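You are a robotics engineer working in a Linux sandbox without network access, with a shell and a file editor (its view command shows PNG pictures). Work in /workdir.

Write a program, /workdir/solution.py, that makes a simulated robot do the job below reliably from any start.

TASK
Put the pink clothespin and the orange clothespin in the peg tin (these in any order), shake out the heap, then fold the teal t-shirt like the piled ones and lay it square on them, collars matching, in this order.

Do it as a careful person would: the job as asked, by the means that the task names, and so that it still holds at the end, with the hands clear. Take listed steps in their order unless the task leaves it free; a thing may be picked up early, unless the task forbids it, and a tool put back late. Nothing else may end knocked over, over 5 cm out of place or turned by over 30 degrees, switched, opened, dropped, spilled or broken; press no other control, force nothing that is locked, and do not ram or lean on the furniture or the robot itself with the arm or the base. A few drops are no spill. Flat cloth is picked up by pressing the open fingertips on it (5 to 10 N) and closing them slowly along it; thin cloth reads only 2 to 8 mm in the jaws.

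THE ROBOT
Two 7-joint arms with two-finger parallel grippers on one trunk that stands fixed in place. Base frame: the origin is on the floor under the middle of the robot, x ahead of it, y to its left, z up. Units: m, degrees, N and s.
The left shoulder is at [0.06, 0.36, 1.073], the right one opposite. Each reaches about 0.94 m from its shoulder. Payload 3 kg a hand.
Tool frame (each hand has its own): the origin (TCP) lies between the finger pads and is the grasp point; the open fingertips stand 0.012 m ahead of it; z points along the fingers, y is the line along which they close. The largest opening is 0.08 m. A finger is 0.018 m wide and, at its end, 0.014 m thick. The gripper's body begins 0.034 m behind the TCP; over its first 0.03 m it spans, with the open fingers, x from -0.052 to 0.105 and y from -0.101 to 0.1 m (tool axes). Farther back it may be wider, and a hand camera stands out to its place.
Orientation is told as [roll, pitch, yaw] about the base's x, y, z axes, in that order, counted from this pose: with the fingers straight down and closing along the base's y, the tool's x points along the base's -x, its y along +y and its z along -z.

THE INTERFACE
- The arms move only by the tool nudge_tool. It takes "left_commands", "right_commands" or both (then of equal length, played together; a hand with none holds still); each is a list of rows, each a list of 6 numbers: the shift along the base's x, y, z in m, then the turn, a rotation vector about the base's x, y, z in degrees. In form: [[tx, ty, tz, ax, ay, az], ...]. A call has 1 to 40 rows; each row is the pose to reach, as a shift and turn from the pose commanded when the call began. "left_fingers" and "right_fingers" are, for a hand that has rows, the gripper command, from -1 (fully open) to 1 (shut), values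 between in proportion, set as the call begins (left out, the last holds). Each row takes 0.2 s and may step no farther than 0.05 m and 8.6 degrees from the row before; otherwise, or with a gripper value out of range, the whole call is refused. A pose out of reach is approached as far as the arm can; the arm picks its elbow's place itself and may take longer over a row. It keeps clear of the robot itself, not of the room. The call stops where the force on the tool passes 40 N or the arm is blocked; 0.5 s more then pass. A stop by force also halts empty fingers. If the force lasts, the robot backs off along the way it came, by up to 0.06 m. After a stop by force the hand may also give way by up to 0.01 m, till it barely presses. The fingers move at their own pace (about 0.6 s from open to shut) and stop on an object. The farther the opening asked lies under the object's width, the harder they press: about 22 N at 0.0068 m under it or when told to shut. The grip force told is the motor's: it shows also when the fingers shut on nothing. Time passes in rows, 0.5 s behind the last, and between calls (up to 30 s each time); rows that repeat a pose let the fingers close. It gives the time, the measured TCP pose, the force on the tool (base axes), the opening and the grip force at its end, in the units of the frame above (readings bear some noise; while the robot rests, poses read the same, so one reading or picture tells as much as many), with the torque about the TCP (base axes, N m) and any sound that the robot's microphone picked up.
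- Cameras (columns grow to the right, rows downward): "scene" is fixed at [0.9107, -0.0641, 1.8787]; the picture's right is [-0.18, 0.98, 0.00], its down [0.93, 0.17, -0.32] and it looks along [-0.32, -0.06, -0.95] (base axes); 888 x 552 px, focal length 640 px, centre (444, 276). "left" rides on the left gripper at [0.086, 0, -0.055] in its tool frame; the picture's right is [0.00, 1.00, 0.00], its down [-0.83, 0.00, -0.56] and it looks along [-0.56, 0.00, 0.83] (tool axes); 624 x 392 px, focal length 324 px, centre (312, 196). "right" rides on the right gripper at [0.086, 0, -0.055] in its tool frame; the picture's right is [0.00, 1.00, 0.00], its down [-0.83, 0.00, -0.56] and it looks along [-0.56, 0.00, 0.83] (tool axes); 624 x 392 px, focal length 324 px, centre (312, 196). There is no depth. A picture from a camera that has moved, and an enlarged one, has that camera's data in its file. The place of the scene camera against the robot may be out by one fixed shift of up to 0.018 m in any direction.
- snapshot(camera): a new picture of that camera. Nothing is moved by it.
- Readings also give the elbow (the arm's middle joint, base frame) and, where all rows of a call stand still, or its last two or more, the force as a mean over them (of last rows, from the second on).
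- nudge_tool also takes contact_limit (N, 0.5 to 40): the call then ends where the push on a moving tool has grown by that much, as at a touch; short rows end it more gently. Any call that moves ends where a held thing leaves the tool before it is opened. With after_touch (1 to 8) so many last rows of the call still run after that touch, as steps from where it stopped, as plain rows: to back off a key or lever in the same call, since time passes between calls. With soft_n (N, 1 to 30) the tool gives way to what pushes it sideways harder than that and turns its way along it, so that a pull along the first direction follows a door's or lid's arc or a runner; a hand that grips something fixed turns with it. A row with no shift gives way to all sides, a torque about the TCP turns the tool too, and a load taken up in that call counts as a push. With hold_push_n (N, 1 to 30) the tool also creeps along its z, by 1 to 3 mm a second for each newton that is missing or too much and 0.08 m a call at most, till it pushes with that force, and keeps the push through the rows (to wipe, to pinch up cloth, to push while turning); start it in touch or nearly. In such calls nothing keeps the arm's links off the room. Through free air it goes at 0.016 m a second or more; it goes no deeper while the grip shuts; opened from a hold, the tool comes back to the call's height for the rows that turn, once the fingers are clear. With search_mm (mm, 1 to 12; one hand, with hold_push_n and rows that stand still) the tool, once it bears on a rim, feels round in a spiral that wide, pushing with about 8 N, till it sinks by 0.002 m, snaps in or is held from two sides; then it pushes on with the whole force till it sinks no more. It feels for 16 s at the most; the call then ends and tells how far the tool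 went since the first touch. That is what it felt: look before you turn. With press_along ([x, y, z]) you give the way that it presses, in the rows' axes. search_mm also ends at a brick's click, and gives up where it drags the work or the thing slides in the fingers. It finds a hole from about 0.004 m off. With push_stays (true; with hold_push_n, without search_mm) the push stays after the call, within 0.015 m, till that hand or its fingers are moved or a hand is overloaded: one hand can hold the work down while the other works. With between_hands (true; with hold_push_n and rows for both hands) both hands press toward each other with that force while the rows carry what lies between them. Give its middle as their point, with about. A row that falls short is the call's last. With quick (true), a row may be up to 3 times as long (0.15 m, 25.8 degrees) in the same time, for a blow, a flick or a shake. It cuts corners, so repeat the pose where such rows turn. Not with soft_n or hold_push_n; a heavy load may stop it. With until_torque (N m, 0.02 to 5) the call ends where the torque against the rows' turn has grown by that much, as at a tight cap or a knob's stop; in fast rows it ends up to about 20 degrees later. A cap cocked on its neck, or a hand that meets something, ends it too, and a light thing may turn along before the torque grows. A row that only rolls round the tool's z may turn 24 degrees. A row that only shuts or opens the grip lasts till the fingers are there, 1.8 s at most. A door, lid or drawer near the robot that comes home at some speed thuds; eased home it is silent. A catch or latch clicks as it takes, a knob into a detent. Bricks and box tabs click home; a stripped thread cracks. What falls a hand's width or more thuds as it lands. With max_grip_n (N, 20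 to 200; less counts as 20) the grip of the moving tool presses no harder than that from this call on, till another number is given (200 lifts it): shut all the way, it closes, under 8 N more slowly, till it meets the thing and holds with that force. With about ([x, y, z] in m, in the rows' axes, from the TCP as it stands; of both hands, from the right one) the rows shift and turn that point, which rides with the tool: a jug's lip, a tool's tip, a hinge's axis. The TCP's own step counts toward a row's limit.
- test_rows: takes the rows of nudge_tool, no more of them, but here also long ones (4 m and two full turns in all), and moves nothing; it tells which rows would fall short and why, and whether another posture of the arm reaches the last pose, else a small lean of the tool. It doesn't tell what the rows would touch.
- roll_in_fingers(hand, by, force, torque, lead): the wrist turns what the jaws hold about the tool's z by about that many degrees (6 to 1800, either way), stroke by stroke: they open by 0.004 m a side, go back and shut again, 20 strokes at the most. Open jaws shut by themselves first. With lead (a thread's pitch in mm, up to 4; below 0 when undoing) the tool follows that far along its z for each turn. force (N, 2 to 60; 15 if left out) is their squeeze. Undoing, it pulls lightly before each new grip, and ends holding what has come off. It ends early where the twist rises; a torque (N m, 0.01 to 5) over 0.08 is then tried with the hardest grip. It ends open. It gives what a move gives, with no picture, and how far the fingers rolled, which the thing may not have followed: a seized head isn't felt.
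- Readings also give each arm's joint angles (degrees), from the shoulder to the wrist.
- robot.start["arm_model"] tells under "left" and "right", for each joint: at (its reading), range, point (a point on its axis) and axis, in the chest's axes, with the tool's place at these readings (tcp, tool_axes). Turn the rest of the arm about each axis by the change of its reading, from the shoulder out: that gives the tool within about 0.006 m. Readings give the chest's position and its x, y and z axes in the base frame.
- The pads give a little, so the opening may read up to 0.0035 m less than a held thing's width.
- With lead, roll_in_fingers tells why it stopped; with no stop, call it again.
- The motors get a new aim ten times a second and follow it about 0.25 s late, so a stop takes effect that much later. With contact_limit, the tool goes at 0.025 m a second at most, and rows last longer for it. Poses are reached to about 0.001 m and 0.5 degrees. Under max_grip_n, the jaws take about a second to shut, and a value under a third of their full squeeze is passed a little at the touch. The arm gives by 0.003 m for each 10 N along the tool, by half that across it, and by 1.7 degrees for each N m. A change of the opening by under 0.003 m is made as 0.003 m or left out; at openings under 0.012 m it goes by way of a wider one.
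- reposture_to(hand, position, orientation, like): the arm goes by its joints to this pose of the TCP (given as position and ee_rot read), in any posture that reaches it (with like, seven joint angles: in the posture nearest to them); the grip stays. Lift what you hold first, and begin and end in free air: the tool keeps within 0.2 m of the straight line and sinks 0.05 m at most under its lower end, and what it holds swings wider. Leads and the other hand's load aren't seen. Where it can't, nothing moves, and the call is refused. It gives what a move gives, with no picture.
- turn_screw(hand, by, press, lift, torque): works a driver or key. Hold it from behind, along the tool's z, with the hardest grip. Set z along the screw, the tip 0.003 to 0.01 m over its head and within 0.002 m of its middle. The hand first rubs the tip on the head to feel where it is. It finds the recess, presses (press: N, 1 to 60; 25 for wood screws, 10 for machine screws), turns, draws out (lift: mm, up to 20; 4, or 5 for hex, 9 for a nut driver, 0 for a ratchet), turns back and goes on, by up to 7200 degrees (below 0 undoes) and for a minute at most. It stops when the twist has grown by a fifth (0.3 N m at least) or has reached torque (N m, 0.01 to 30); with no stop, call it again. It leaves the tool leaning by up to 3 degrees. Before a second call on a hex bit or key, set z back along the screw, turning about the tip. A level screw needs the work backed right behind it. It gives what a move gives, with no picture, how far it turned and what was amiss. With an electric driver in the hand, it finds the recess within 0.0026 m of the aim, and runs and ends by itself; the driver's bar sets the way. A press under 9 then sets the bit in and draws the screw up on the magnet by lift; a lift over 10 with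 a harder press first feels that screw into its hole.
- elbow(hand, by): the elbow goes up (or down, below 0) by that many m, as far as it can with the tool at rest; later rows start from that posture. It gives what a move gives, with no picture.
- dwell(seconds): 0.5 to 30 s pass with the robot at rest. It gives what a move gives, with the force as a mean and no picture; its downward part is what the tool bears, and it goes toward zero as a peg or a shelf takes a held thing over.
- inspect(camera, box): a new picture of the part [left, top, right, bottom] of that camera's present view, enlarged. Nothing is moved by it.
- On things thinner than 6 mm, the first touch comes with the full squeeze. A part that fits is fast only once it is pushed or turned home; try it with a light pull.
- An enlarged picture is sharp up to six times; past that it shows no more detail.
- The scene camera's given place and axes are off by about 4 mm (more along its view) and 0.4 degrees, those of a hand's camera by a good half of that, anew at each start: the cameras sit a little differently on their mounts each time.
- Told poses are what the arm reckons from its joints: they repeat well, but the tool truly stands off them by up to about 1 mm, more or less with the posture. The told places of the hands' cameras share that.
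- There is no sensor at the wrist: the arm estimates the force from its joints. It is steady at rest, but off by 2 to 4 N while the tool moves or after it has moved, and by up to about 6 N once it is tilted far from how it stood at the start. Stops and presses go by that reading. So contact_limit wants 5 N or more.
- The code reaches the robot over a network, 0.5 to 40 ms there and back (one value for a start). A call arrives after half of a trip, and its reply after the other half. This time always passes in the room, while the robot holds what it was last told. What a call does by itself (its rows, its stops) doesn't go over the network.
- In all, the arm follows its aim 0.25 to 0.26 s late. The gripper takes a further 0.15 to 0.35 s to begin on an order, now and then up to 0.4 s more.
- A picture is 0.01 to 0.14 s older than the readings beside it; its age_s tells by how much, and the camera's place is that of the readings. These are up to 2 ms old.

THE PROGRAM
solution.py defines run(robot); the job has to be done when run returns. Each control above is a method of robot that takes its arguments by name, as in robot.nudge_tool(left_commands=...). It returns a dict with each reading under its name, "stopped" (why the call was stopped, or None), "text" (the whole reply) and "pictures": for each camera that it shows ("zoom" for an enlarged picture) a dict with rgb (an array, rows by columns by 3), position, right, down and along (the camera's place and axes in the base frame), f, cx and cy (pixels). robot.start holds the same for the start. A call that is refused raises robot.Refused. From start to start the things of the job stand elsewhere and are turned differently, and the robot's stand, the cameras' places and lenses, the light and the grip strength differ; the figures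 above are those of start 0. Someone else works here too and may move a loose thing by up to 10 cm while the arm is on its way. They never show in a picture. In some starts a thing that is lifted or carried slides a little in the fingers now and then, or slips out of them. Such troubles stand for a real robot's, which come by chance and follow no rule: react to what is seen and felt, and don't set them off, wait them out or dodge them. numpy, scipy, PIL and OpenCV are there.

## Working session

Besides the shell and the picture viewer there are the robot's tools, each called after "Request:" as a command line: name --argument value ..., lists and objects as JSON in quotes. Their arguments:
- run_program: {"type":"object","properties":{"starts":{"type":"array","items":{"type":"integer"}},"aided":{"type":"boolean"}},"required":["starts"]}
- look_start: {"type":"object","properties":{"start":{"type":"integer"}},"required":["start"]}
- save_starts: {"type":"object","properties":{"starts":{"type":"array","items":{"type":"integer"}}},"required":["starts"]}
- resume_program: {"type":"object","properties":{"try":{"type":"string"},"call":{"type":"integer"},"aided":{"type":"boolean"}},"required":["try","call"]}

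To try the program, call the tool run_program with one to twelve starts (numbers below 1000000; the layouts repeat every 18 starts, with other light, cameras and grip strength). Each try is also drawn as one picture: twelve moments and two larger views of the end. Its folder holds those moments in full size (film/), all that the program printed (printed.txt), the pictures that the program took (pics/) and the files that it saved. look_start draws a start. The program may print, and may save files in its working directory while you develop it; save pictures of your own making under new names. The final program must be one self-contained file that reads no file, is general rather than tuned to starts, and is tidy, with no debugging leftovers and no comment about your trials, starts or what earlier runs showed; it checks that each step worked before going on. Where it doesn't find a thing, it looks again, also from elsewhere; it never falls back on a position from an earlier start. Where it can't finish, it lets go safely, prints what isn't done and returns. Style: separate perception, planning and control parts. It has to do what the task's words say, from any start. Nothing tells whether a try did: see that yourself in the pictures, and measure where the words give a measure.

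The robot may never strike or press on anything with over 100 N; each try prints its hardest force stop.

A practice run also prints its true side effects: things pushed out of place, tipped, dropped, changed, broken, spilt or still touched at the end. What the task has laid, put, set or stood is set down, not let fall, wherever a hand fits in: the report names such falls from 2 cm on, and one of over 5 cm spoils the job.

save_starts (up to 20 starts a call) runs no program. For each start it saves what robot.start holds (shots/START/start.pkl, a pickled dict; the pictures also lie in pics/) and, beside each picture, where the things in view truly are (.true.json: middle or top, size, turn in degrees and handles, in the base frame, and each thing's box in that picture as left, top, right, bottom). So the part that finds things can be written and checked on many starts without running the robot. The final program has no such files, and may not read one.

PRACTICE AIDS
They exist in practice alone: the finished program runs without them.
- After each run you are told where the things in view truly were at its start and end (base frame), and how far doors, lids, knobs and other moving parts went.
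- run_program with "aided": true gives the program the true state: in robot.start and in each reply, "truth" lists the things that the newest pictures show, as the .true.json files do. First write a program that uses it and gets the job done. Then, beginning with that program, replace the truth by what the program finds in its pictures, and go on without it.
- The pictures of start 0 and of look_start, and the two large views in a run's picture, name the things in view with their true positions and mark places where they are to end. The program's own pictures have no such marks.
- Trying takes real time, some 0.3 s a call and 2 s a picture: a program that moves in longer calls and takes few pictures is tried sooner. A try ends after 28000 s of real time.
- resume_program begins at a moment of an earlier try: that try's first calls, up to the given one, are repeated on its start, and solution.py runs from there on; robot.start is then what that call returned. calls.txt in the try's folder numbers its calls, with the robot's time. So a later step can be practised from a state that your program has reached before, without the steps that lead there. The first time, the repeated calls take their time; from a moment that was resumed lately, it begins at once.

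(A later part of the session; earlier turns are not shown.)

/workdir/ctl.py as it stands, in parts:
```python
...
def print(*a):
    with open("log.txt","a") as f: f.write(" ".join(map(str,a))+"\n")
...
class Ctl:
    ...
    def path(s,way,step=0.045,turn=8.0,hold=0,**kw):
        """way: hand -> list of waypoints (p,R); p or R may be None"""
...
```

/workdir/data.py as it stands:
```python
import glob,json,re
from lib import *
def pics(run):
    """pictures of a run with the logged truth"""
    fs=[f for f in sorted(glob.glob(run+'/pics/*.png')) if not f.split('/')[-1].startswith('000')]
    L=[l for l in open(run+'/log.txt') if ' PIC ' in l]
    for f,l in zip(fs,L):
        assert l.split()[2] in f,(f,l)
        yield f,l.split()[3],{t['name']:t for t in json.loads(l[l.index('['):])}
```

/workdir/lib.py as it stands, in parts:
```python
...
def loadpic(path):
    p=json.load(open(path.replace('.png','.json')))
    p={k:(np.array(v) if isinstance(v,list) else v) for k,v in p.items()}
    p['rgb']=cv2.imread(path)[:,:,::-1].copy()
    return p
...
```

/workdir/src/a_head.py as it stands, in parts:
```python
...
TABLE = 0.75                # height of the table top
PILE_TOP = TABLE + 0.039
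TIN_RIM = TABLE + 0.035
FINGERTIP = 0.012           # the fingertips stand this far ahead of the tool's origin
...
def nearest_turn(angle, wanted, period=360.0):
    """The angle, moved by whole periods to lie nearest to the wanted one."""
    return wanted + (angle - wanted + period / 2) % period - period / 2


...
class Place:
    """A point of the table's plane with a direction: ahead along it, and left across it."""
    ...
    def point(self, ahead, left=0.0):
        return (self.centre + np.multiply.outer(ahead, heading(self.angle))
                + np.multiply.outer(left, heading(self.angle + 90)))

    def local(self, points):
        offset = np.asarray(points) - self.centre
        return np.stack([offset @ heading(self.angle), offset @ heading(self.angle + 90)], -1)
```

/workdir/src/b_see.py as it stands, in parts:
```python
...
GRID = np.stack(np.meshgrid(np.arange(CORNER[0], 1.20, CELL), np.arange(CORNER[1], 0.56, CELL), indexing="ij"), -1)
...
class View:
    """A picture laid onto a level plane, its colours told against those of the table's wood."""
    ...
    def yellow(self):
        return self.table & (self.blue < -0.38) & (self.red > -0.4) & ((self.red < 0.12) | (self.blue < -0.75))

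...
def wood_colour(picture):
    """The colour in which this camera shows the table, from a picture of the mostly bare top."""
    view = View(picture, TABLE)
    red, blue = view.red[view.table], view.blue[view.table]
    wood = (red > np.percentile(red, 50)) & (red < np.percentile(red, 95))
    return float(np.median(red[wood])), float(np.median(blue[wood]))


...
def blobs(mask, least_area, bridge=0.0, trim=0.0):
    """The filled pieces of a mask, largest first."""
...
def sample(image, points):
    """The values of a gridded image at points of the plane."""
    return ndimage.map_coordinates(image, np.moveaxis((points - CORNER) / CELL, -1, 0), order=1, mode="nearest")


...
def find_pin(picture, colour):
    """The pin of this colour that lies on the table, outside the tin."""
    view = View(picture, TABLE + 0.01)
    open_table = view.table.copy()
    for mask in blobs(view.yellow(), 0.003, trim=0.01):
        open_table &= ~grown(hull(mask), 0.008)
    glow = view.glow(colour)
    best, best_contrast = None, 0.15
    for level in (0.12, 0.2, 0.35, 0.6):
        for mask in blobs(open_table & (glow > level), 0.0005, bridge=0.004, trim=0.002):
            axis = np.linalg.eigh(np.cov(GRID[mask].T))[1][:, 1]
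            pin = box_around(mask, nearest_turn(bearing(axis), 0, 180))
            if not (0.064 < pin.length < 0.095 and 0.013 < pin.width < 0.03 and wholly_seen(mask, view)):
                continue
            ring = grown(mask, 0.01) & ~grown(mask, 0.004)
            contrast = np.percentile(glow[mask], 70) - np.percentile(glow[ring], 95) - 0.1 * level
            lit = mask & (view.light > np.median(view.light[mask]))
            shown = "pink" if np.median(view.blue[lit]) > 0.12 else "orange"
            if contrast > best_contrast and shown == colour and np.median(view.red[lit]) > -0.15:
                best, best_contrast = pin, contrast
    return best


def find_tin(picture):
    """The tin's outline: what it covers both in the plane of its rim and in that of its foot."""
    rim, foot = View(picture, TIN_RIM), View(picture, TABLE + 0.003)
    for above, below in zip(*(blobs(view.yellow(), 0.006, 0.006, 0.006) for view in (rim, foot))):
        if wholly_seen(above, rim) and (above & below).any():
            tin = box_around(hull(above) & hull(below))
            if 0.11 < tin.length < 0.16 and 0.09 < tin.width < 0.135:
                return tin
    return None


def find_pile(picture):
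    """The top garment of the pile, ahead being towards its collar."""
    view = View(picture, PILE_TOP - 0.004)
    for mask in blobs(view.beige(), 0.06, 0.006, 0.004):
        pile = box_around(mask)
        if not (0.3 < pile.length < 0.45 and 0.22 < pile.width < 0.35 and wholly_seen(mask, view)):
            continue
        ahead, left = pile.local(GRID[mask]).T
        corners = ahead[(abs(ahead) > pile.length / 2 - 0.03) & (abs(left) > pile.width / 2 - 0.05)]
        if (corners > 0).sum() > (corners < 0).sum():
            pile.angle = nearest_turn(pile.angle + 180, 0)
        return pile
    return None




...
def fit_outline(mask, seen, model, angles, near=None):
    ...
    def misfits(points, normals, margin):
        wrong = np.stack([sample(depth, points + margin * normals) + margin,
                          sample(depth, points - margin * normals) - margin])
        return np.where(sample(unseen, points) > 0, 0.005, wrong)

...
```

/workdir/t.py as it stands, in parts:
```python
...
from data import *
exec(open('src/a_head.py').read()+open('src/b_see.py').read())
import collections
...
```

View /workdir/tmp/a.jpg

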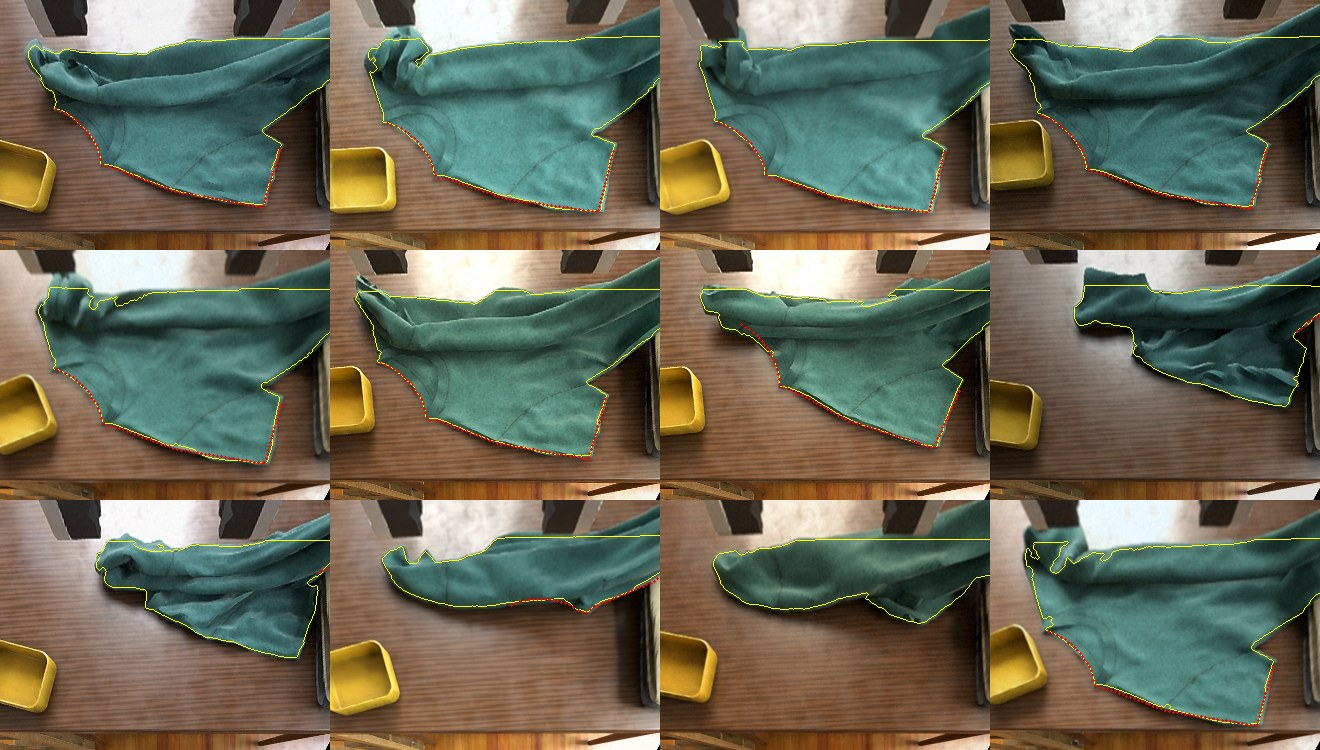

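```bash
cd /workdir; python - <<'E'
s=open('src/b_see.py').read()
s=s.replace("blobs(view.yellow(), 0.006, 0.006, 0.006)","blobs(view.yellow(), 0.006, 0.014, 0.006)")
s=s.replace("for mask in blobs(view.yellow(), 0.003, trim=0.01):","for mask in blobs(view.yellow(), 0.003, 0.014, 0.01):")
s=s.replace("np.where(sample(unseen, points) > 0, 0.005, wrong)","np.where(sample(unseen, points) > 0, 0.008, wrong)")
s=s.replace('''            pile.angle = nearest_turn(pile.angle + 180, 0)
        return pile''','''            pile.angle = nearest_turn(pile.angle + 180, 0)
        return Place(pile.point((PILE_LENGTH - pile.length) / 2 - 0.004), pile.angle)''')
s=s.replace('''def find_pile(''','''def pins_in(picture, tin):
    """The colours of the pins that show on the tin's floor."""
    view = View(picture, TABLE + 0.015)
    inside = view.seen & np.all(abs(tin.local(GRID)) < [tin.length / 2 - 0.008, tin.width / 2 - 0.008], -1)
    redness = np.exp(view.light) * (np.exp(view.red + 0.3) - 1)
    colours = set()
    for colour, hue in (("pink", view.blue > 0.12), ("orange", (view.blue < 0.03) & (view.blue > -0.6))):
        if blobs(inside & hue & (redness > 0.3) & (view.red > -0.05), 0.0003, bridge=0.004, trim=0.002):
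            colours.add(colour)
    return colours


def find_pile(''')
open('src/b_see.py','w').write(s)
s=open('src/a_head.py').read()
s=s.replace("TIN_RIM =","PILE_LENGTH, PILE_WIDTH = 0.372, 0.286\nTIN_RIM =")
open('src/a_head.py','w').write(s)
E
cat > tmp/q3.py <<'E'
import sys,time; sys.path.insert(0,'.')
from data import *
exec(open('src/a_head.py').read()+open('src/b_see.py').read())
for run in sorted(glob.glob('runs/017_*')):
    D=list(pics(run)); w=loadpic(D[1][0]); w['last_row']=280; w=wood_colour(w); out=[]
    for k in (4,11,18):
        p=loadpic(D[k][0]); p['last_row']=280; p['wood']=w; tin=find_tin(p); T=D[k][2]
        out.append((tin and sorted(c[0] for c in pins_in(p,tin)),[c[0] for c in('orange','pink') if c+' clothespin' in T and T[c+' clothespin']['centre'][1]>0.22]))
    print(run,out)
E
python tmp/q3.py;  python t.py 2>&1 | grep -E "^miss tin|^\('tin" | cut -c1-120 | head -5
```

```text
runs/017_start0 [([], []), (['o', 'p'], ['p']), (['o', 'p'], ['p'])]
runs/017_start1 [([], []), (['o', 'p'], ['p']), (['o', 'p'], ['o', 'p'])]
runs/017_start13 [([], []), (['o', 'p'], ['p']), (['o', 'p'], ['o', 'p'])]
runs/017_start14 [([], []), (['o', 'p'], ['p']), (['o', 'p'], ['p'])]
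runs/017_start17 [(['o'], []), (['o'], []), (['o'], ['o'])]
runs/017_start2 [([], []), (['o', 'p'], ['p']), (['o', 'p'], ['o', 'p'])]
runs/017_start3 [([], []), (['o', 'p'], ['p']), (['o', 'p'], ['o', 'p'])]
runs/017_start4 [(['o'], []), (['o', 'p'], ['p']), (['o', 'p'], ['o', 'p'])]
runs/017_start5 [(['o'], []), (['o', 'p'], ['p']), (['o', 'p'], ['o', 'p'])]
runs/017_start7 [([], []), (['o', 'p'], ['p']), (['o', 'p'], ['p'])]
runs/017_start8 [([], []), (['o', 'p'], ['p']), (['o', 'p'], ['o', 'p'])]
runs/017_start9 [([], []), (['o', 'p'], ['p']), (['o', 'p'], ['o', 'p'])]
('tin', 0) 11 miss 1 [  1.2   1.7  -0.5 138.9 120.3] [6.  8.8 0.9 1.3 2.1]
('tin', 1) 12 miss 0 [ -3.4  -0.5  -0.6 134.6 112.6] [2.2 2.5 1.1 2.4 1.6]
('tin', 4) 12 miss 0 [ -4.    0.    0.  130.7 113.4] [3.1 2.1 1.4 1.6 2.7]
('tin', 8) 12 miss 0 [ -4.4  -0.9  -0.4 132.2 114. ] [2.9 1.8 1.1 2.6 3.2]
('tin', 10) 12 miss 0 [ -1.8  -0.2  -0.3 132.  111.8] [2.  2.  1.2 1.8 1.2]
```

```bash
cd /workdir && ls && ls src tmp runs && cat src/a_head.py && cat src/b_see.py
```

```text
chain.py
clear.py
common.py
crop.py
ctl.py
data.py
exp.py
exp_fold.py
exp_swing.py
exp_t.py
kin.py
lg.py
lib.py
mock.py
mont.py
opt.py
pics
runs
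see.py
shots
solution.py
src
start0
t.py
t2.py
tmp
tv.py
runs:
002_start3
003_start7
004_start11
004_start7
005_start1
005_start11
005_start17
005_start3
005_start5
005_start7
006_start0
006_start1
006_start11
006_start17
006_start2
006_start3
006_start4
006_start7
007_start7
008_start7
009_start7
010_start7
011_start7
012_start7
013_start7
014_start7
015_start7
016_start7
017_start0
017_start1
017_start13
017_start14
017_start17
017_start2
017_start3
017_start4
017_start5
017_start7
017_start8
017_start9

src:
a_head.py
b_see.py
d_control.py
dbg.py
x1.py

tmp:
a.jpg
a.png
b.jpg
log.txt
m0.jpg
m1.jpg
o1
o2
q.py
q2.py
q3.py
"""Put two clothespins in the peg tin, shake out a t-shirt, fold it and lay it on the pile.

Lengths are in metres, angles in degrees, and places in the robot's base frame.
"""
from dataclasses import dataclass

import cv2
import numpy as np
from scipy import ndimage, optimize
from scipy.spatial.transform import Rotation

LEFT, RIGHT = "left", "right"
HANDS = (LEFT, RIGHT)
SHOULDER = {LEFT: np.array([0.06, 0.36]), RIGHT: np.array([0.06, -0.36])}
TABLE = 0.75                # height of the table top
PILE_TOP = TABLE + 0.039
PILE_LENGTH, PILE_WIDTH = 0.372, 0.286
TIN_RIM = TABLE + 0.035
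FINGERTIP = 0.012           # the fingertips stand this far ahead of the tool's origin


class Trouble(Exception):
    """A step did not turn out as it should."""


# ---------------------------------------------------------------------------------------------
# Geometry
# ---------------------------------------------------------------------------------------------

FINGERS_DOWN = np.diag([-1.0, 1.0, -1.0])


def heading(angle):
    """Unit vector in the table's plane."""
    return np.array([np.cos(np.radians(angle)), np.sin(np.radians(angle))])


def bearing(vector):
    return float(np.degrees(np.arctan2(vector[1], vector[0])))


def nearest_turn(angle, wanted, period=360.0):
    """The angle, moved by whole periods to lie nearest to the wanted one."""
    return wanted + (angle - wanted + period / 2) % period - period / 2


def at(xy, z):
    return np.array([xy[0], xy[1], z], float)


def tool(yaw=0.0, lean=0.0, towards=None):
    """Fingers down and turned by yaw, their tips then swung by lean towards a bearing."""
    x, y = heading(yaw if towards is None else towards)
    swing = Rotation.from_rotvec(lean * np.array([y, -x, 0.0]), degrees=True)
    return (swing * Rotation.from_euler("z", yaw, degrees=True)).as_matrix() @ FINGERS_DOWN


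@dataclass
class Place:
    """A point of the table's plane with a direction: ahead along it, and left across it."""
    centre: np.ndarray
    angle: float

    def point(self, ahead, left=0.0):
        return (self.centre + np.multiply.outer(ahead, heading(self.angle))
                + np.multiply.outer(left, heading(self.angle + 90)))

    def local(self, points):
        offset = np.asarray(points) - self.centre
        return np.stack([offset @ heading(self.angle), offset @ heading(self.angle + 90)], -1)


# ---------------------------------------------------------------------------------------------
# Perception
# ---------------------------------------------------------------------------------------------

CELL = 0.002
CORNER = np.array([0.36, -0.80])
GRID = np.stack(np.meshgrid(np.arange(CORNER[0], 1.20, CELL), np.arange(CORNER[1], 0.56, CELL), indexing="ij"), -1)
TABLE_FROM, TABLE_TO = np.array([0.54, -0.616]), np.array([1.35, 0.43])
ON_TABLE = np.all((GRID > TABLE_FROM) & (GRID < TABLE_TO), -1)


def project(picture, points):
    offset = np.asarray(points) - np.array(picture["position"])
    depth = np.maximum(offset @ np.array(picture["along"]), 1e-6)
    return (picture["cx"] + picture["f"] * (offset @ np.array(picture["right"])) / depth,
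            picture["cy"] + picture["f"] * (offset @ np.array(picture["down"])) / depth)


class View:
    """A picture laid onto a level plane, its colours told against those of the table's wood."""

    def __init__(self, picture, height):
        column, row = project(picture, np.dstack([GRID, np.full(GRID.shape[:2], height)]))
        rows, columns = picture["rgb"].shape[:2]
        self.seen = (column > 1) & (column < columns - 1) & (row > 1) & (row < picture.get("last_row", rows - 1))
        flat = cv2.remap(np.ascontiguousarray(picture["rgb"]), np.clip(column - 0.5, -9, 9999).astype(np.float32),
                         np.clip(row - 0.5, -9, 9999).astype(np.float32), cv2.INTER_LINEAR)
        red, green, blue = np.moveaxis(np.log(cv2.GaussianBlur(flat.astype(np.float32), (0, 0), 0.7) + 4), -1, 0)
        wood = picture.get("wood", (0.0, 0.0))
        self.red, self.blue, self.light = red - green - wood[0], blue - green - wood[1], green
        self.table = self.seen & ON_TABLE
        bare = self.table & (abs(self.red) < 0.1) & (abs(self.blue) < 0.1)
        if bare.any():
            self.light = green - np.median(green[bare])

    def cloth(self):
        return self.seen & (self.red < -0.55)

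    def yellow(self):
        return self.table & (self.blue < -0.38) & (self.red > -0.4) & ((self.red < 0.12) | (self.blue < -0.75))

    def beige(self):
        return (self.seen & (self.light > 0.35) & (self.red + self.blue < -0.09) & (abs(self.red + 0.27) < 0.17)
                & (self.blue > -0.2))

    def glow(self, colour):
        """How strongly narrow things of a pin's colour stand out from what is round them."""
        red, green, blue = np.exp([self.light + self.red + 0.3, self.light, self.light + self.blue - 0.25])
        strength = red + blue - 2 * green if colour == "pink" else red - blue
        strength = np.where(self.seen, np.maximum(strength, 0), 0).astype(np.float32)
        return strength - cv2.dilate(cv2.morphologyEx(strength, cv2.MORPH_OPEN, disc(0.016)), disc(0.004))


def wood_colour(picture):
    """The colour in which this camera shows the table, from a picture of the mostly bare top."""
    view = View(picture, TABLE)
    red, blue = view.red[view.table], view.blue[view.table]
    wood = (red > np.percentile(red, 50)) & (red < np.percentile(red, 95))
    return float(np.median(red[wood])), float(np.median(blue[wood]))


def disc(radius):
    size = 2 * int(round(radius / CELL)) + 1
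    return cv2.getStructuringElement(cv2.MORPH_ELLIPSE, (size, size))


def blobs(mask, least_area, bridge=0.0, trim=0.0):
    """The filled pieces of a mask, largest first."""
    mask = cv2.morphologyEx(mask.astype(np.uint8), cv2.MORPH_CLOSE, disc(bridge))
    mask = cv2.morphologyEx(ndimage.binary_fill_holes(mask).astype(np.uint8), cv2.MORPH_OPEN, disc(trim))
    _, labels, stats, _ = cv2.connectedComponentsWithStats(mask)
    areas = stats[1:, cv2.CC_STAT_AREA] * CELL ** 2
    return [labels == index + 1 for index in np.argsort(-areas) if areas[index] >= least_area]


def wholly_seen(mask, view):
    return view.seen[grown(mask, 0.004)].all()


def sample(image, points):
    """The values of a gridded image at points of the plane."""
    return ndimage.map_coordinates(image, np.moveaxis((points - CORNER) / CELL, -1, 0), order=1, mode="nearest")


def signed_distance(mask):
    """The distance from the mask's outline, positive inside."""
    inside = mask.astype(np.uint8)
    depth = cv2.distanceTransform(inside, cv2.DIST_L2, 5) - cv2.distanceTransform(1 - inside, cv2.DIST_L2, 5)
    return (depth - 0.5 * np.sign(depth)) * CELL


@dataclass
class Box(Place):
    """A rectangle about a place, its length running ahead."""
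    length: float
    width: float


def box_around(mask, angle=None):
    """The rectangle round a mask, the smallest one unless its angle is given."""
    points = GRID[mask]
    if angle is None:
        _, (first, second), angle = cv2.minAreaRect((1000 * points).astype(np.float32))
        angle = nearest_turn(angle if first >= second else angle + 90, 0, 180)
    frame = Place(points.mean(0), angle)
    low, high = np.percentile(frame.local(points), [0.1, 99.9], axis=0)
    return Box(frame.point(*(low + high) / 2), angle, *(high - low + CELL / 2))


def grown(mask, margin):
    return cv2.dilate(mask.astype(np.uint8), disc(margin)).astype(bool)


def hull(mask):
    filled = np.zeros(mask.shape, np.uint8)
    cv2.fillConvexPoly(filled, cv2.convexHull(cv2.findNonZero(mask.astype(np.uint8))), 1)
    return filled.astype(bool)


def find_pin(picture, colour):
    """The pin of this colour that lies on the table, outside the tin."""
    view = View(picture, TABLE + 0.01)
    open_table = view.table.copy()
    for mask in blobs(view.yellow(), 0.003, 0.014, 0.01):
        open_table &= ~grown(hull(mask), 0.008)
    glow = view.glow(colour)
    best, best_contrast = None, 0.15
    for level in (0.12, 0.2, 0.35, 0.6):
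        for mask in blobs(open_table & (glow > level), 0.0005, bridge=0.004, trim=0.002):
            axis = np.linalg.eigh(np.cov(GRID[mask].T))[1][:, 1]
            pin = box_around(mask, nearest_turn(bearing(axis), 0, 180))
            if not (0.064 < pin.length < 0.095 and 0.013 < pin.width < 0.03 and wholly_seen(mask, view)):
                continue
            ring = grown(mask, 0.01) & ~grown(mask, 0.004)
            contrast = np.percentile(glow[mask], 70) - np.percentile(glow[ring], 95) - 0.1 * level
            lit = mask & (view.light > np.median(view.light[mask]))
            shown = "pink" if np.median(view.blue[lit]) > 0.12 else "orange"
            if contrast > best_contrast and shown == colour and np.median(view.red[lit]) > -0.15:
                best, best_contrast = pin, contrast
    return best


def find_tin(picture):
    """The tin's outline: what it covers both in the plane of its rim and in that of its foot."""
    rim, foot = View(picture, TIN_RIM), View(picture, TABLE + 0.003)
    for above, below in zip(*(blobs(view.yellow(), 0.006, 0.014, 0.006) for view in (rim, foot))):
        if wholly_seen(above, rim) and (above & below).any():
            tin = box_around(hull(above) & hull(below))
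            if 0.11 < tin.length < 0.16 and 0.09 < tin.width < 0.135:
                return tin
    return None


def pins_in(picture, tin):
    """The colours of the pins that show on the tin's floor."""
    view = View(picture, TABLE + 0.015)
    inside = view.seen & np.all(abs(tin.local(GRID)) < [tin.length / 2 - 0.008, tin.width / 2 - 0.008], -1)
    redness = np.exp(view.light) * (np.exp(view.red + 0.3) - 1)
    colours = set()
    for colour, hue in (("pink", view.blue > 0.12), ("orange", (view.blue < 0.03) & (view.blue > -0.6))):
        if blobs(inside & hue & (redness > 0.3) & (view.red > -0.05), 0.0003, bridge=0.004, trim=0.002):
            colours.add(colour)
    return colours


def find_pile(picture):
    """The top garment of the pile, ahead being towards its collar."""
    view = View(picture, PILE_TOP - 0.004)
    for mask in blobs(view.beige(), 0.06, 0.006, 0.004):
        pile = box_around(mask)
        if not (0.3 < pile.length < 0.45 and 0.22 < pile.width < 0.35 and wholly_seen(mask, view)):
            continue
        ahead, left = pile.local(GRID[mask]).T
        corners = ahead[(abs(ahead) > pile.length / 2 - 0.03) & (abs(left) > pile.width / 2 - 0.05)]
        if (corners > 0).sum() > (corners < 0).sum():
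            pile.angle = nearest_turn(pile.angle + 180, 0)
        return Place(pile.point((PILE_LENGTH - pile.length) / 2 - 0.004), pile.angle)
    return None




# Half of the shirt's outline from the back of the neck to the hem, as (ahead, left) with the collar ahead.
OUTLINE = np.array([(0.0, 0.0), (0.005, 0.04), (0.022, 0.076), (0.008, 0.09), (-0.055, 0.205), (-0.17, 0.345),
                    (-0.278, 0.275), (-0.265, 0.228), (-0.675, 0.228)])
LENGTH, HALF_WIDTH = -OUTLINE[-1, 0], OUTLINE[-1, 1]


def outline_part(side, first, last, spacing=0.008):
    """Points along the outline between two of its corners, and the outward normals there."""
    points, normals = [], []
    for start, end in zip(OUTLINE[first:last], OUTLINE[first + 1:last + 1]):
        length = np.linalg.norm(end - start)
        count = max(int(length / spacing), 1)
        points += [start + (end - start) * (index + 0.5) / count for index in range(count)]
        normals += [np.array([end[1] - start[1], start[0] - end[0]]) / length] * count
    return np.hstack([np.array(points) * [1, side], np.array(normals) * [1, side]])


def shirt_mask(picture, height=TABLE + 0.003):
    """Where the teal cloth shows, and what the picture sees at all."""
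    view = View(picture, height)
    pieces = blobs(view.cloth(), 0.002, bridge=0.002, trim=0.002)
    return np.any(pieces, 0) if pieces else np.zeros_like(view.seen), view.seen


def outline_points(mask):
    return GRID[mask & ~ndimage.binary_erosion(mask)]


def find_footprint(pictures):
    """What the shirt covers in all the pictures; one alone would add the ground hidden behind it."""
    masks, seen = zip(*(shirt_mask(picture, TABLE + 0.008) for picture in pictures))
    pieces = blobs(np.any(masks, 0) & np.all(np.array(masks) | ~np.array(seen), 0), 0.008, trim=0.004)
    return pieces[0] if pieces else None


def find_tip(mask, reach):
    """The point of the outline that sticks out farthest by a measure, and the way into the cloth from it."""
    points = outline_points(mask)
    measure = reach(points)
    tip = points[np.argmax(measure)]
    tip = points[(np.linalg.norm(points - tip, axis=1) < 0.02) & (measure > measure.max() - 0.004)].mean(0)
    near = GRID[mask & (np.linalg.norm(GRID - tip, axis=-1) < 0.035)]
    return Place(tip, bearing(near.mean(0) - tip))


def fit_outline(mask, seen, model, angles, near=None):
    """The place of the neck that lays these outline points best on the mask's edge, and their misfit."""
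    depth, unseen = signed_distance(mask), grown(~seen, 0.004).astype(np.float32)

    def misfits(points, normals, margin):
        wrong = np.stack([sample(depth, points + margin * normals) + margin,
                          sample(depth, points - margin * normals) - margin])
        return np.where(sample(unseen, points) > 0, 0.008, wrong)

    necks = outline_points(mask & seen)[::3]
    if near is not None:
        necks = necks[np.linalg.norm(necks - near, axis=1) < 0.12]
    if not len(necks):
        return None, np.inf
    guesses = []
    for angle in angles:
        turned = Place(np.zeros(2), angle)
        points, normals = turned.point(*model[::2, :2].T), turned.point(*model[::2, 2:].T)
        cost = np.minimum(abs(misfits(necks[:, None] + points, normals, 0.01)), 0.015).mean((0, 2))
        guesses.append((cost.min(), *necks[cost.argmin()], angle / 200))

    def residuals(guess):
        turned = Place(np.zeros(2), 200 * guess[2])
        return misfits(guess[:2] + turned.point(*model[:, :2].T), turned.point(*model[:, 2:].T), 0.004).ravel()

    fits = [optimize.least_squares(residuals, guess[1:], loss="cauchy", f_scale=0.003, x_scale=0.01,
                                   diff_step=0.001) for guess in sorted(guesses)[:4]]
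    best = min(fits, key=lambda fit: fit.cost)
    return Place(best.x[:2], nearest_turn(200 * best.x[2], 0)), float(np.minimum(abs(best.fun), 0.015).mean())
```

```bash
cd /workdir && cat src/d_control.py && cat src/x1.py && cat src/dbg.py
```

```text
# ---------------------------------------------------------------------------------------------
# Control
# ---------------------------------------------------------------------------------------------

class Arms:
    """Moves the hands through poses (position, rotation) and keeps the newest readings."""

    MAX_ROWS = 40
    MAX_STEP, MAX_TURN = 0.048, 8.2

    def __init__(self, robot):
        self.robot = robot
        self.reading = robot.start
        self.aim = {hand: self.pose(hand) for hand in HANDS}

    def position(self, hand):
        return np.array(self.reading[hand + "_position"])

    def pose(self, hand):
        turn = Rotation.from_euler("xyz", self.reading[hand + "_ee_rot"], degrees=True)
        return self.position(hand), turn.as_matrix() @ FINGERS_DOWN

    def gap(self, hand):
        return self.reading[hand + "_finger_gap"]

    def spread(self):
        return float(np.linalg.norm(self.position(LEFT) - self.position(RIGHT)))

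    def picture(self, camera):
        return self.robot.snapshot(camera=camera)["pictures"][camera]

    def move(self, ways, gaps=None, step=None, rest=0, **options):
        """Go through each hand's poses together; None keeps a position or a rotation.

        Gives the reason why the robot stopped on the way, or None.
        """
        rows = self._rows(ways, step, 3 if options.get("quick") else 1)
        rows += rows[-1:] * rest
        for hand, gap in (gaps or {}).items():
            options[hand + "_fingers"] = float(np.clip(1 - gap / 0.04, -1, 1))
        for first in range(0, len(rows), self.MAX_ROWS):
            part = rows[first:first + self.MAX_ROWS]
            commands = {hand + "_commands": [self._command(hand, row[hand]) for row in part] for hand in ways}
            self.reading = self.robot.nudge_tool(**commands, **options)
            for hand in ways:
                missed = np.linalg.norm(part[-1][hand][0] - self.position(hand)) > 0.006
                gave_way = missed or self.reading["stopped"] or "hold_push_n" in options
                self.aim[hand] = self.pose(hand) if gave_way else part[-1][hand]
            if self.reading["stopped"]:
                break
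        return self.reading["stopped"]

    def travel(self, ways, gaps=None, **options):
        """A move that is meant to run to its end."""
        stopped = self.move(ways, gaps, **options)
        if stopped:
            raise Trouble(f"a move was stopped ({stopped})")

    def stay(self, hands, rows=1, gaps=None, **options):
        return self.move({hand: [(None, None)] for hand in hands}, gaps, rest=rows - 1, **options)

    def set_gap(self, hands, gap, **options):
        self.stay(hands, 2, dict.fromkeys(hands, gap), **options)

    def reposture(self, hand, pose, joints):
        position, rotation = pose
        orientation = Rotation.from_matrix(rotation @ FINGERS_DOWN).as_euler("xyz", degrees=True)
        self.reading = self.robot.reposture_to(hand=hand, position=[float(v) for v in position],
                                               orientation=orientation.tolist(), like=[float(v) for v in joints])
        self.aim[hand] = self.pose(hand)

    def _rows(self, ways, step, pace):
        rows, now = [], dict(self.aim)
        step = step or self.MAX_STEP * pace
        for goals in zip(*ways.values()):
            legs, count = {}, 1
            for hand, (position, rotation) in zip(ways, goals):
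                start, turned = now[hand]
                position = start if position is None else np.asarray(position, float)
                rotation = turned if rotation is None else rotation
                turn = Rotation.from_matrix(rotation @ turned.T).as_rotvec(degrees=True)
                legs[hand] = start, turned, position - start, turn
                count = max(count, np.linalg.norm(position - start) / step,
                            np.linalg.norm(turn) / (self.MAX_TURN * pace))
                now[hand] = position, rotation
            count = int(np.ceil(count - 1e-6))
            for share in np.arange(1, count + 1) / count:
                rows.append({hand: (start + share * shift,
                                    Rotation.from_rotvec(share * turn, degrees=True).as_matrix() @ turned)
                             for hand, (start, turned, shift, turn) in legs.items()})
        return rows

    def _command(self, hand, pose):
        start, turned = self.aim[hand]
        turn = Rotation.from_matrix(pose[1] @ turned.T).as_rotvec(degrees=True)
        return np.r_[pose[0] - start, turn].tolist()


def side_poses(pile, out, z=TABLE+0.011+FINGERTIP):
    th=pile.angle
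    return {LEFT:(at(pile.point(-0.150,0.143+0.016+out),z),tool(th-23,20)),
            RIGHT:(at(pile.point(-0.125,-0.143-0.007-out),z),tool(th+90,15))}
def shift_pile(arms,a,b,mode):
    up=np.array([0,0,0.13])
    P=side_poses(a,0.018); Q=side_poses(a,-0.012)
    arms.travel({h:[(P[h][0]+up,P[h][1]),P[h]] for h in HANDS},{LEFT:0.004,RIGHT:0.05})
    if mode==0:
        arms.move({h:[side_poses(a,0.004)[h]] for h in HANDS})
        arms.stay(HANDS,5,hold_push_n=8,between_hands=True)
    else:
        arms.move({h:[side_poses(a,0.006)[h]] for h in HANDS})
        arms.move({h:[Q[h]] for h in HANDS},contact_limit=7)
    held={h:(a.local(arms.aim[h][0][:2]),arms.aim[h][0][2],arms.aim[h][1]) for h in HANDS}
    W={h:[] for h in HANDS}
    for s in np.linspace(0,1,13)[1:]:
        p=Place(a.centre+s*(b.centre-a.centre),a.angle+s*(b.angle-a.angle))
        pivot=a.point(-0.15,0.16)+s*(b.point(-0.15,0.16)-a.point(-0.15,0.16)); p.centre=p.centre+pivot-p.point(-0.15,0.16)
        for h in HANDS:
            W[h].append((at(p.point(*held[h][0]),held[h][1]),Rotation.from_euler('z',p.angle-a.angle,degrees=True).as_matrix()@held[h][2]))
    arms.move(W,**(dict(hold_push_n=8,between_hands=True) if mode<2 else {}))
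    P=side_poses(b,0.025)
    arms.travel({h:[P[h],(P[h][0]+up,None)] for h in HANDS})
def run(robot):
    arms=Arms(robot); n=robot.layout
    survey={LEFT:[((0.52,0.16,1.25),tool(0,-10))],RIGHT:[((0.52,-0.36,1.25),tool(0,-10))]}
    arms.travel(survey,quick=True,rest=1)
    T={}
    def look(c):
        arms.picture(c); T.update({t['name']:t for t in robot.truth})
    for c in ('scene',LEFT,RIGHT): look(c)
    arms.travel({RIGHT:[((0.62,-0.57,1.0),tool())],LEFT:[((0.56,0.36,1.05),tool())]},quick=True,rest=1); look(RIGHT); look(LEFT)
    def pick(h,name):
        for k in range(2):
            t=T[name]; yaw=nearest_turn(t['yaw']+90,0,180); p=np.array(t['centre'][:2])
            arms.travel({h:[(at(p,0.87),tool(yaw))]},{h:0.032},rest=1)
            if k==0: look(h)
        arms.travel({h:[(at(p,0.81),None)]})
        arms.move({h:[(at(p,0.765),None)]},contact_limit=8)
        arms.set_gap([h],0,max_grip_n=20)
        arms.travel({h:[(at(p,0.95),None)]})
    for i,name in enumerate(('pink clothespin','orange clothespin')):
        pick(RIGHT,name)
        spot=(0.60,0.16)
        arms.travel({RIGHT:[(at(spot,0.97),tool()),(at(spot,0.79),None)],LEFT:[((0.45,0.55,1.1),tool()),(None,None)]})
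        look(RIGHT)
        arms.move({RIGHT:[(at(spot,0.764),None)]},contact_limit=6)
        arms.set_gap([RIGHT],0.032)
        arms.travel({RIGHT:[(at(spot,0.97),None),((0.62,-0.57,1.0),tool())]}); look(RIGHT)
        arms.travel({LEFT:[((0.56,0.24,1.0),tool())]},rest=1); look(LEFT)
        pick(LEFT,name)
        t=T['peg tin inside']; tin=Place(np.array(t['top'][:2]),nearest_turn(t['yaw']+90,0,180))
        p=tin.point(0,0.021*(1-2*i))
        arms.travel({LEFT:[(at(p,0.95),tool(tin.angle))]},rest=1); look(LEFT)
        arms.travel({LEFT:[(at(p,0.81),None)]})
        arms.move({LEFT:[(at(p,0.768),None)]},contact_limit=6)
        arms.set_gap([LEFT],0.026)
        arms.travel({LEFT:[(at(p,0.9),None),((0.56,0.33,1.0),tool())]},rest=1); look(LEFT)
    arms.travel({RIGHT:[((0.60,-0.40,1.15),tool())],LEFT:[((0.58,0.0,1.15),tool())]},quick=True,rest=1); look(RIGHT); look(LEFT)
    t=T['folded beige t-shirt']; a=Place(np.array(t['centre'][:2]),t['yaw']+90); b=Place(np.array([0.665,-0.445]),-45.0)
    shift_pile(arms,a,b,n%3)
    arms.travel({RIGHT:[((0.52,-0.44,1.15),tool())],LEFT:[((0.58,0.0,1.15),tool())]},quick=True,rest=1); look(RIGHT); look(LEFT)
    t=T['folded beige t-shirt']; b=Place(np.array(t['centre'][:2]),t['yaw']+90); print(b)
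    shift_pile(arms,b,a,n%3)
    arms.travel({RIGHT:[((0.60,-0.40,1.15),tool())],LEFT:[((0.58,0.0,1.15),tool())]},quick=True,rest=1); look(RIGHT)

# ===== development shim =====
import time as _time, sys as _sys, json as _json, traceback as _tb
STARTX={0.5046:0,0.6081:1,0.5667:2,0.6719:3,0.3334:4,0.4792:5,0.4814:6,0.4078:7,0.5684:8,0.4058:9,0.4815:10,0.3344:11,0.4837:12,0.4057:13,0.524:14,0.5711:15,0.4077:16,0.6441:17}
def note(*a):
    with open("log.txt","a") as f: f.write(" ".join(str(np.round(x,4).tolist()) if isinstance(x,(np.ndarray,float)) else str(x) for x in a)+"\n")
class Spy:
    def __init__(s,r):
        s.r=r; s.start=r.start; s.Refused=r.Refused; s.t0=_time.time(); s.truth=r.start.get('truth',[]); s.n=0
        x=r.start['left_position'][0]; s.layout=STARTX[min(STARTX,key=lambda k:abs(k-x))]
    def __getattr__(s,name):
        def call(**k):
            L=getattr(s.r,name)(**k); s.n+=1
            f=_sys._getframe(1); who=[]
            while f and len(who)<2:
                if f.f_code.co_name not in ('move','travel','stay','set_gap','picture','reposture','<dictcomp>','<listcomp>'): who.append(f"{f.f_code.co_name}:{f.f_lineno}")
                f=f.f_back
            if name in('snapshot','inspect'):
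                s.truth=L.get('truth',s.truth)
                note(f"#{s.n} PIC {k['camera']} {who[0]}",_json.dumps([{a:t[a] for a in t if a in('name','centre','top','yaw','own_corners','neck','top_z','lies_open','corners')} for t in L.get('truth',[])]))
            else:
                note(f"#{s.n} [{L['time']:.1f}s rt{_time.time()-s.t0:.0f}] {' '.join(who)} stop={L['stopped']}")
                for h in HANDS: note('    ',h[0],L[h+'_position'],L[h+'_ee_rot'],'F',L[h+'_wrist_force'],'gap',L[h+'_finger_gap'],'q',L[h+'_joint angles'])
            return L
        return call
    def thing(s,name): return next((t for t in s.truth if name in t['name']),None)
_run=run
def run(robot):
    try: _run(Spy(robot))
    except Exception: note(_tb.format_exc()); print(_tb.format_exc()[-300:])
```

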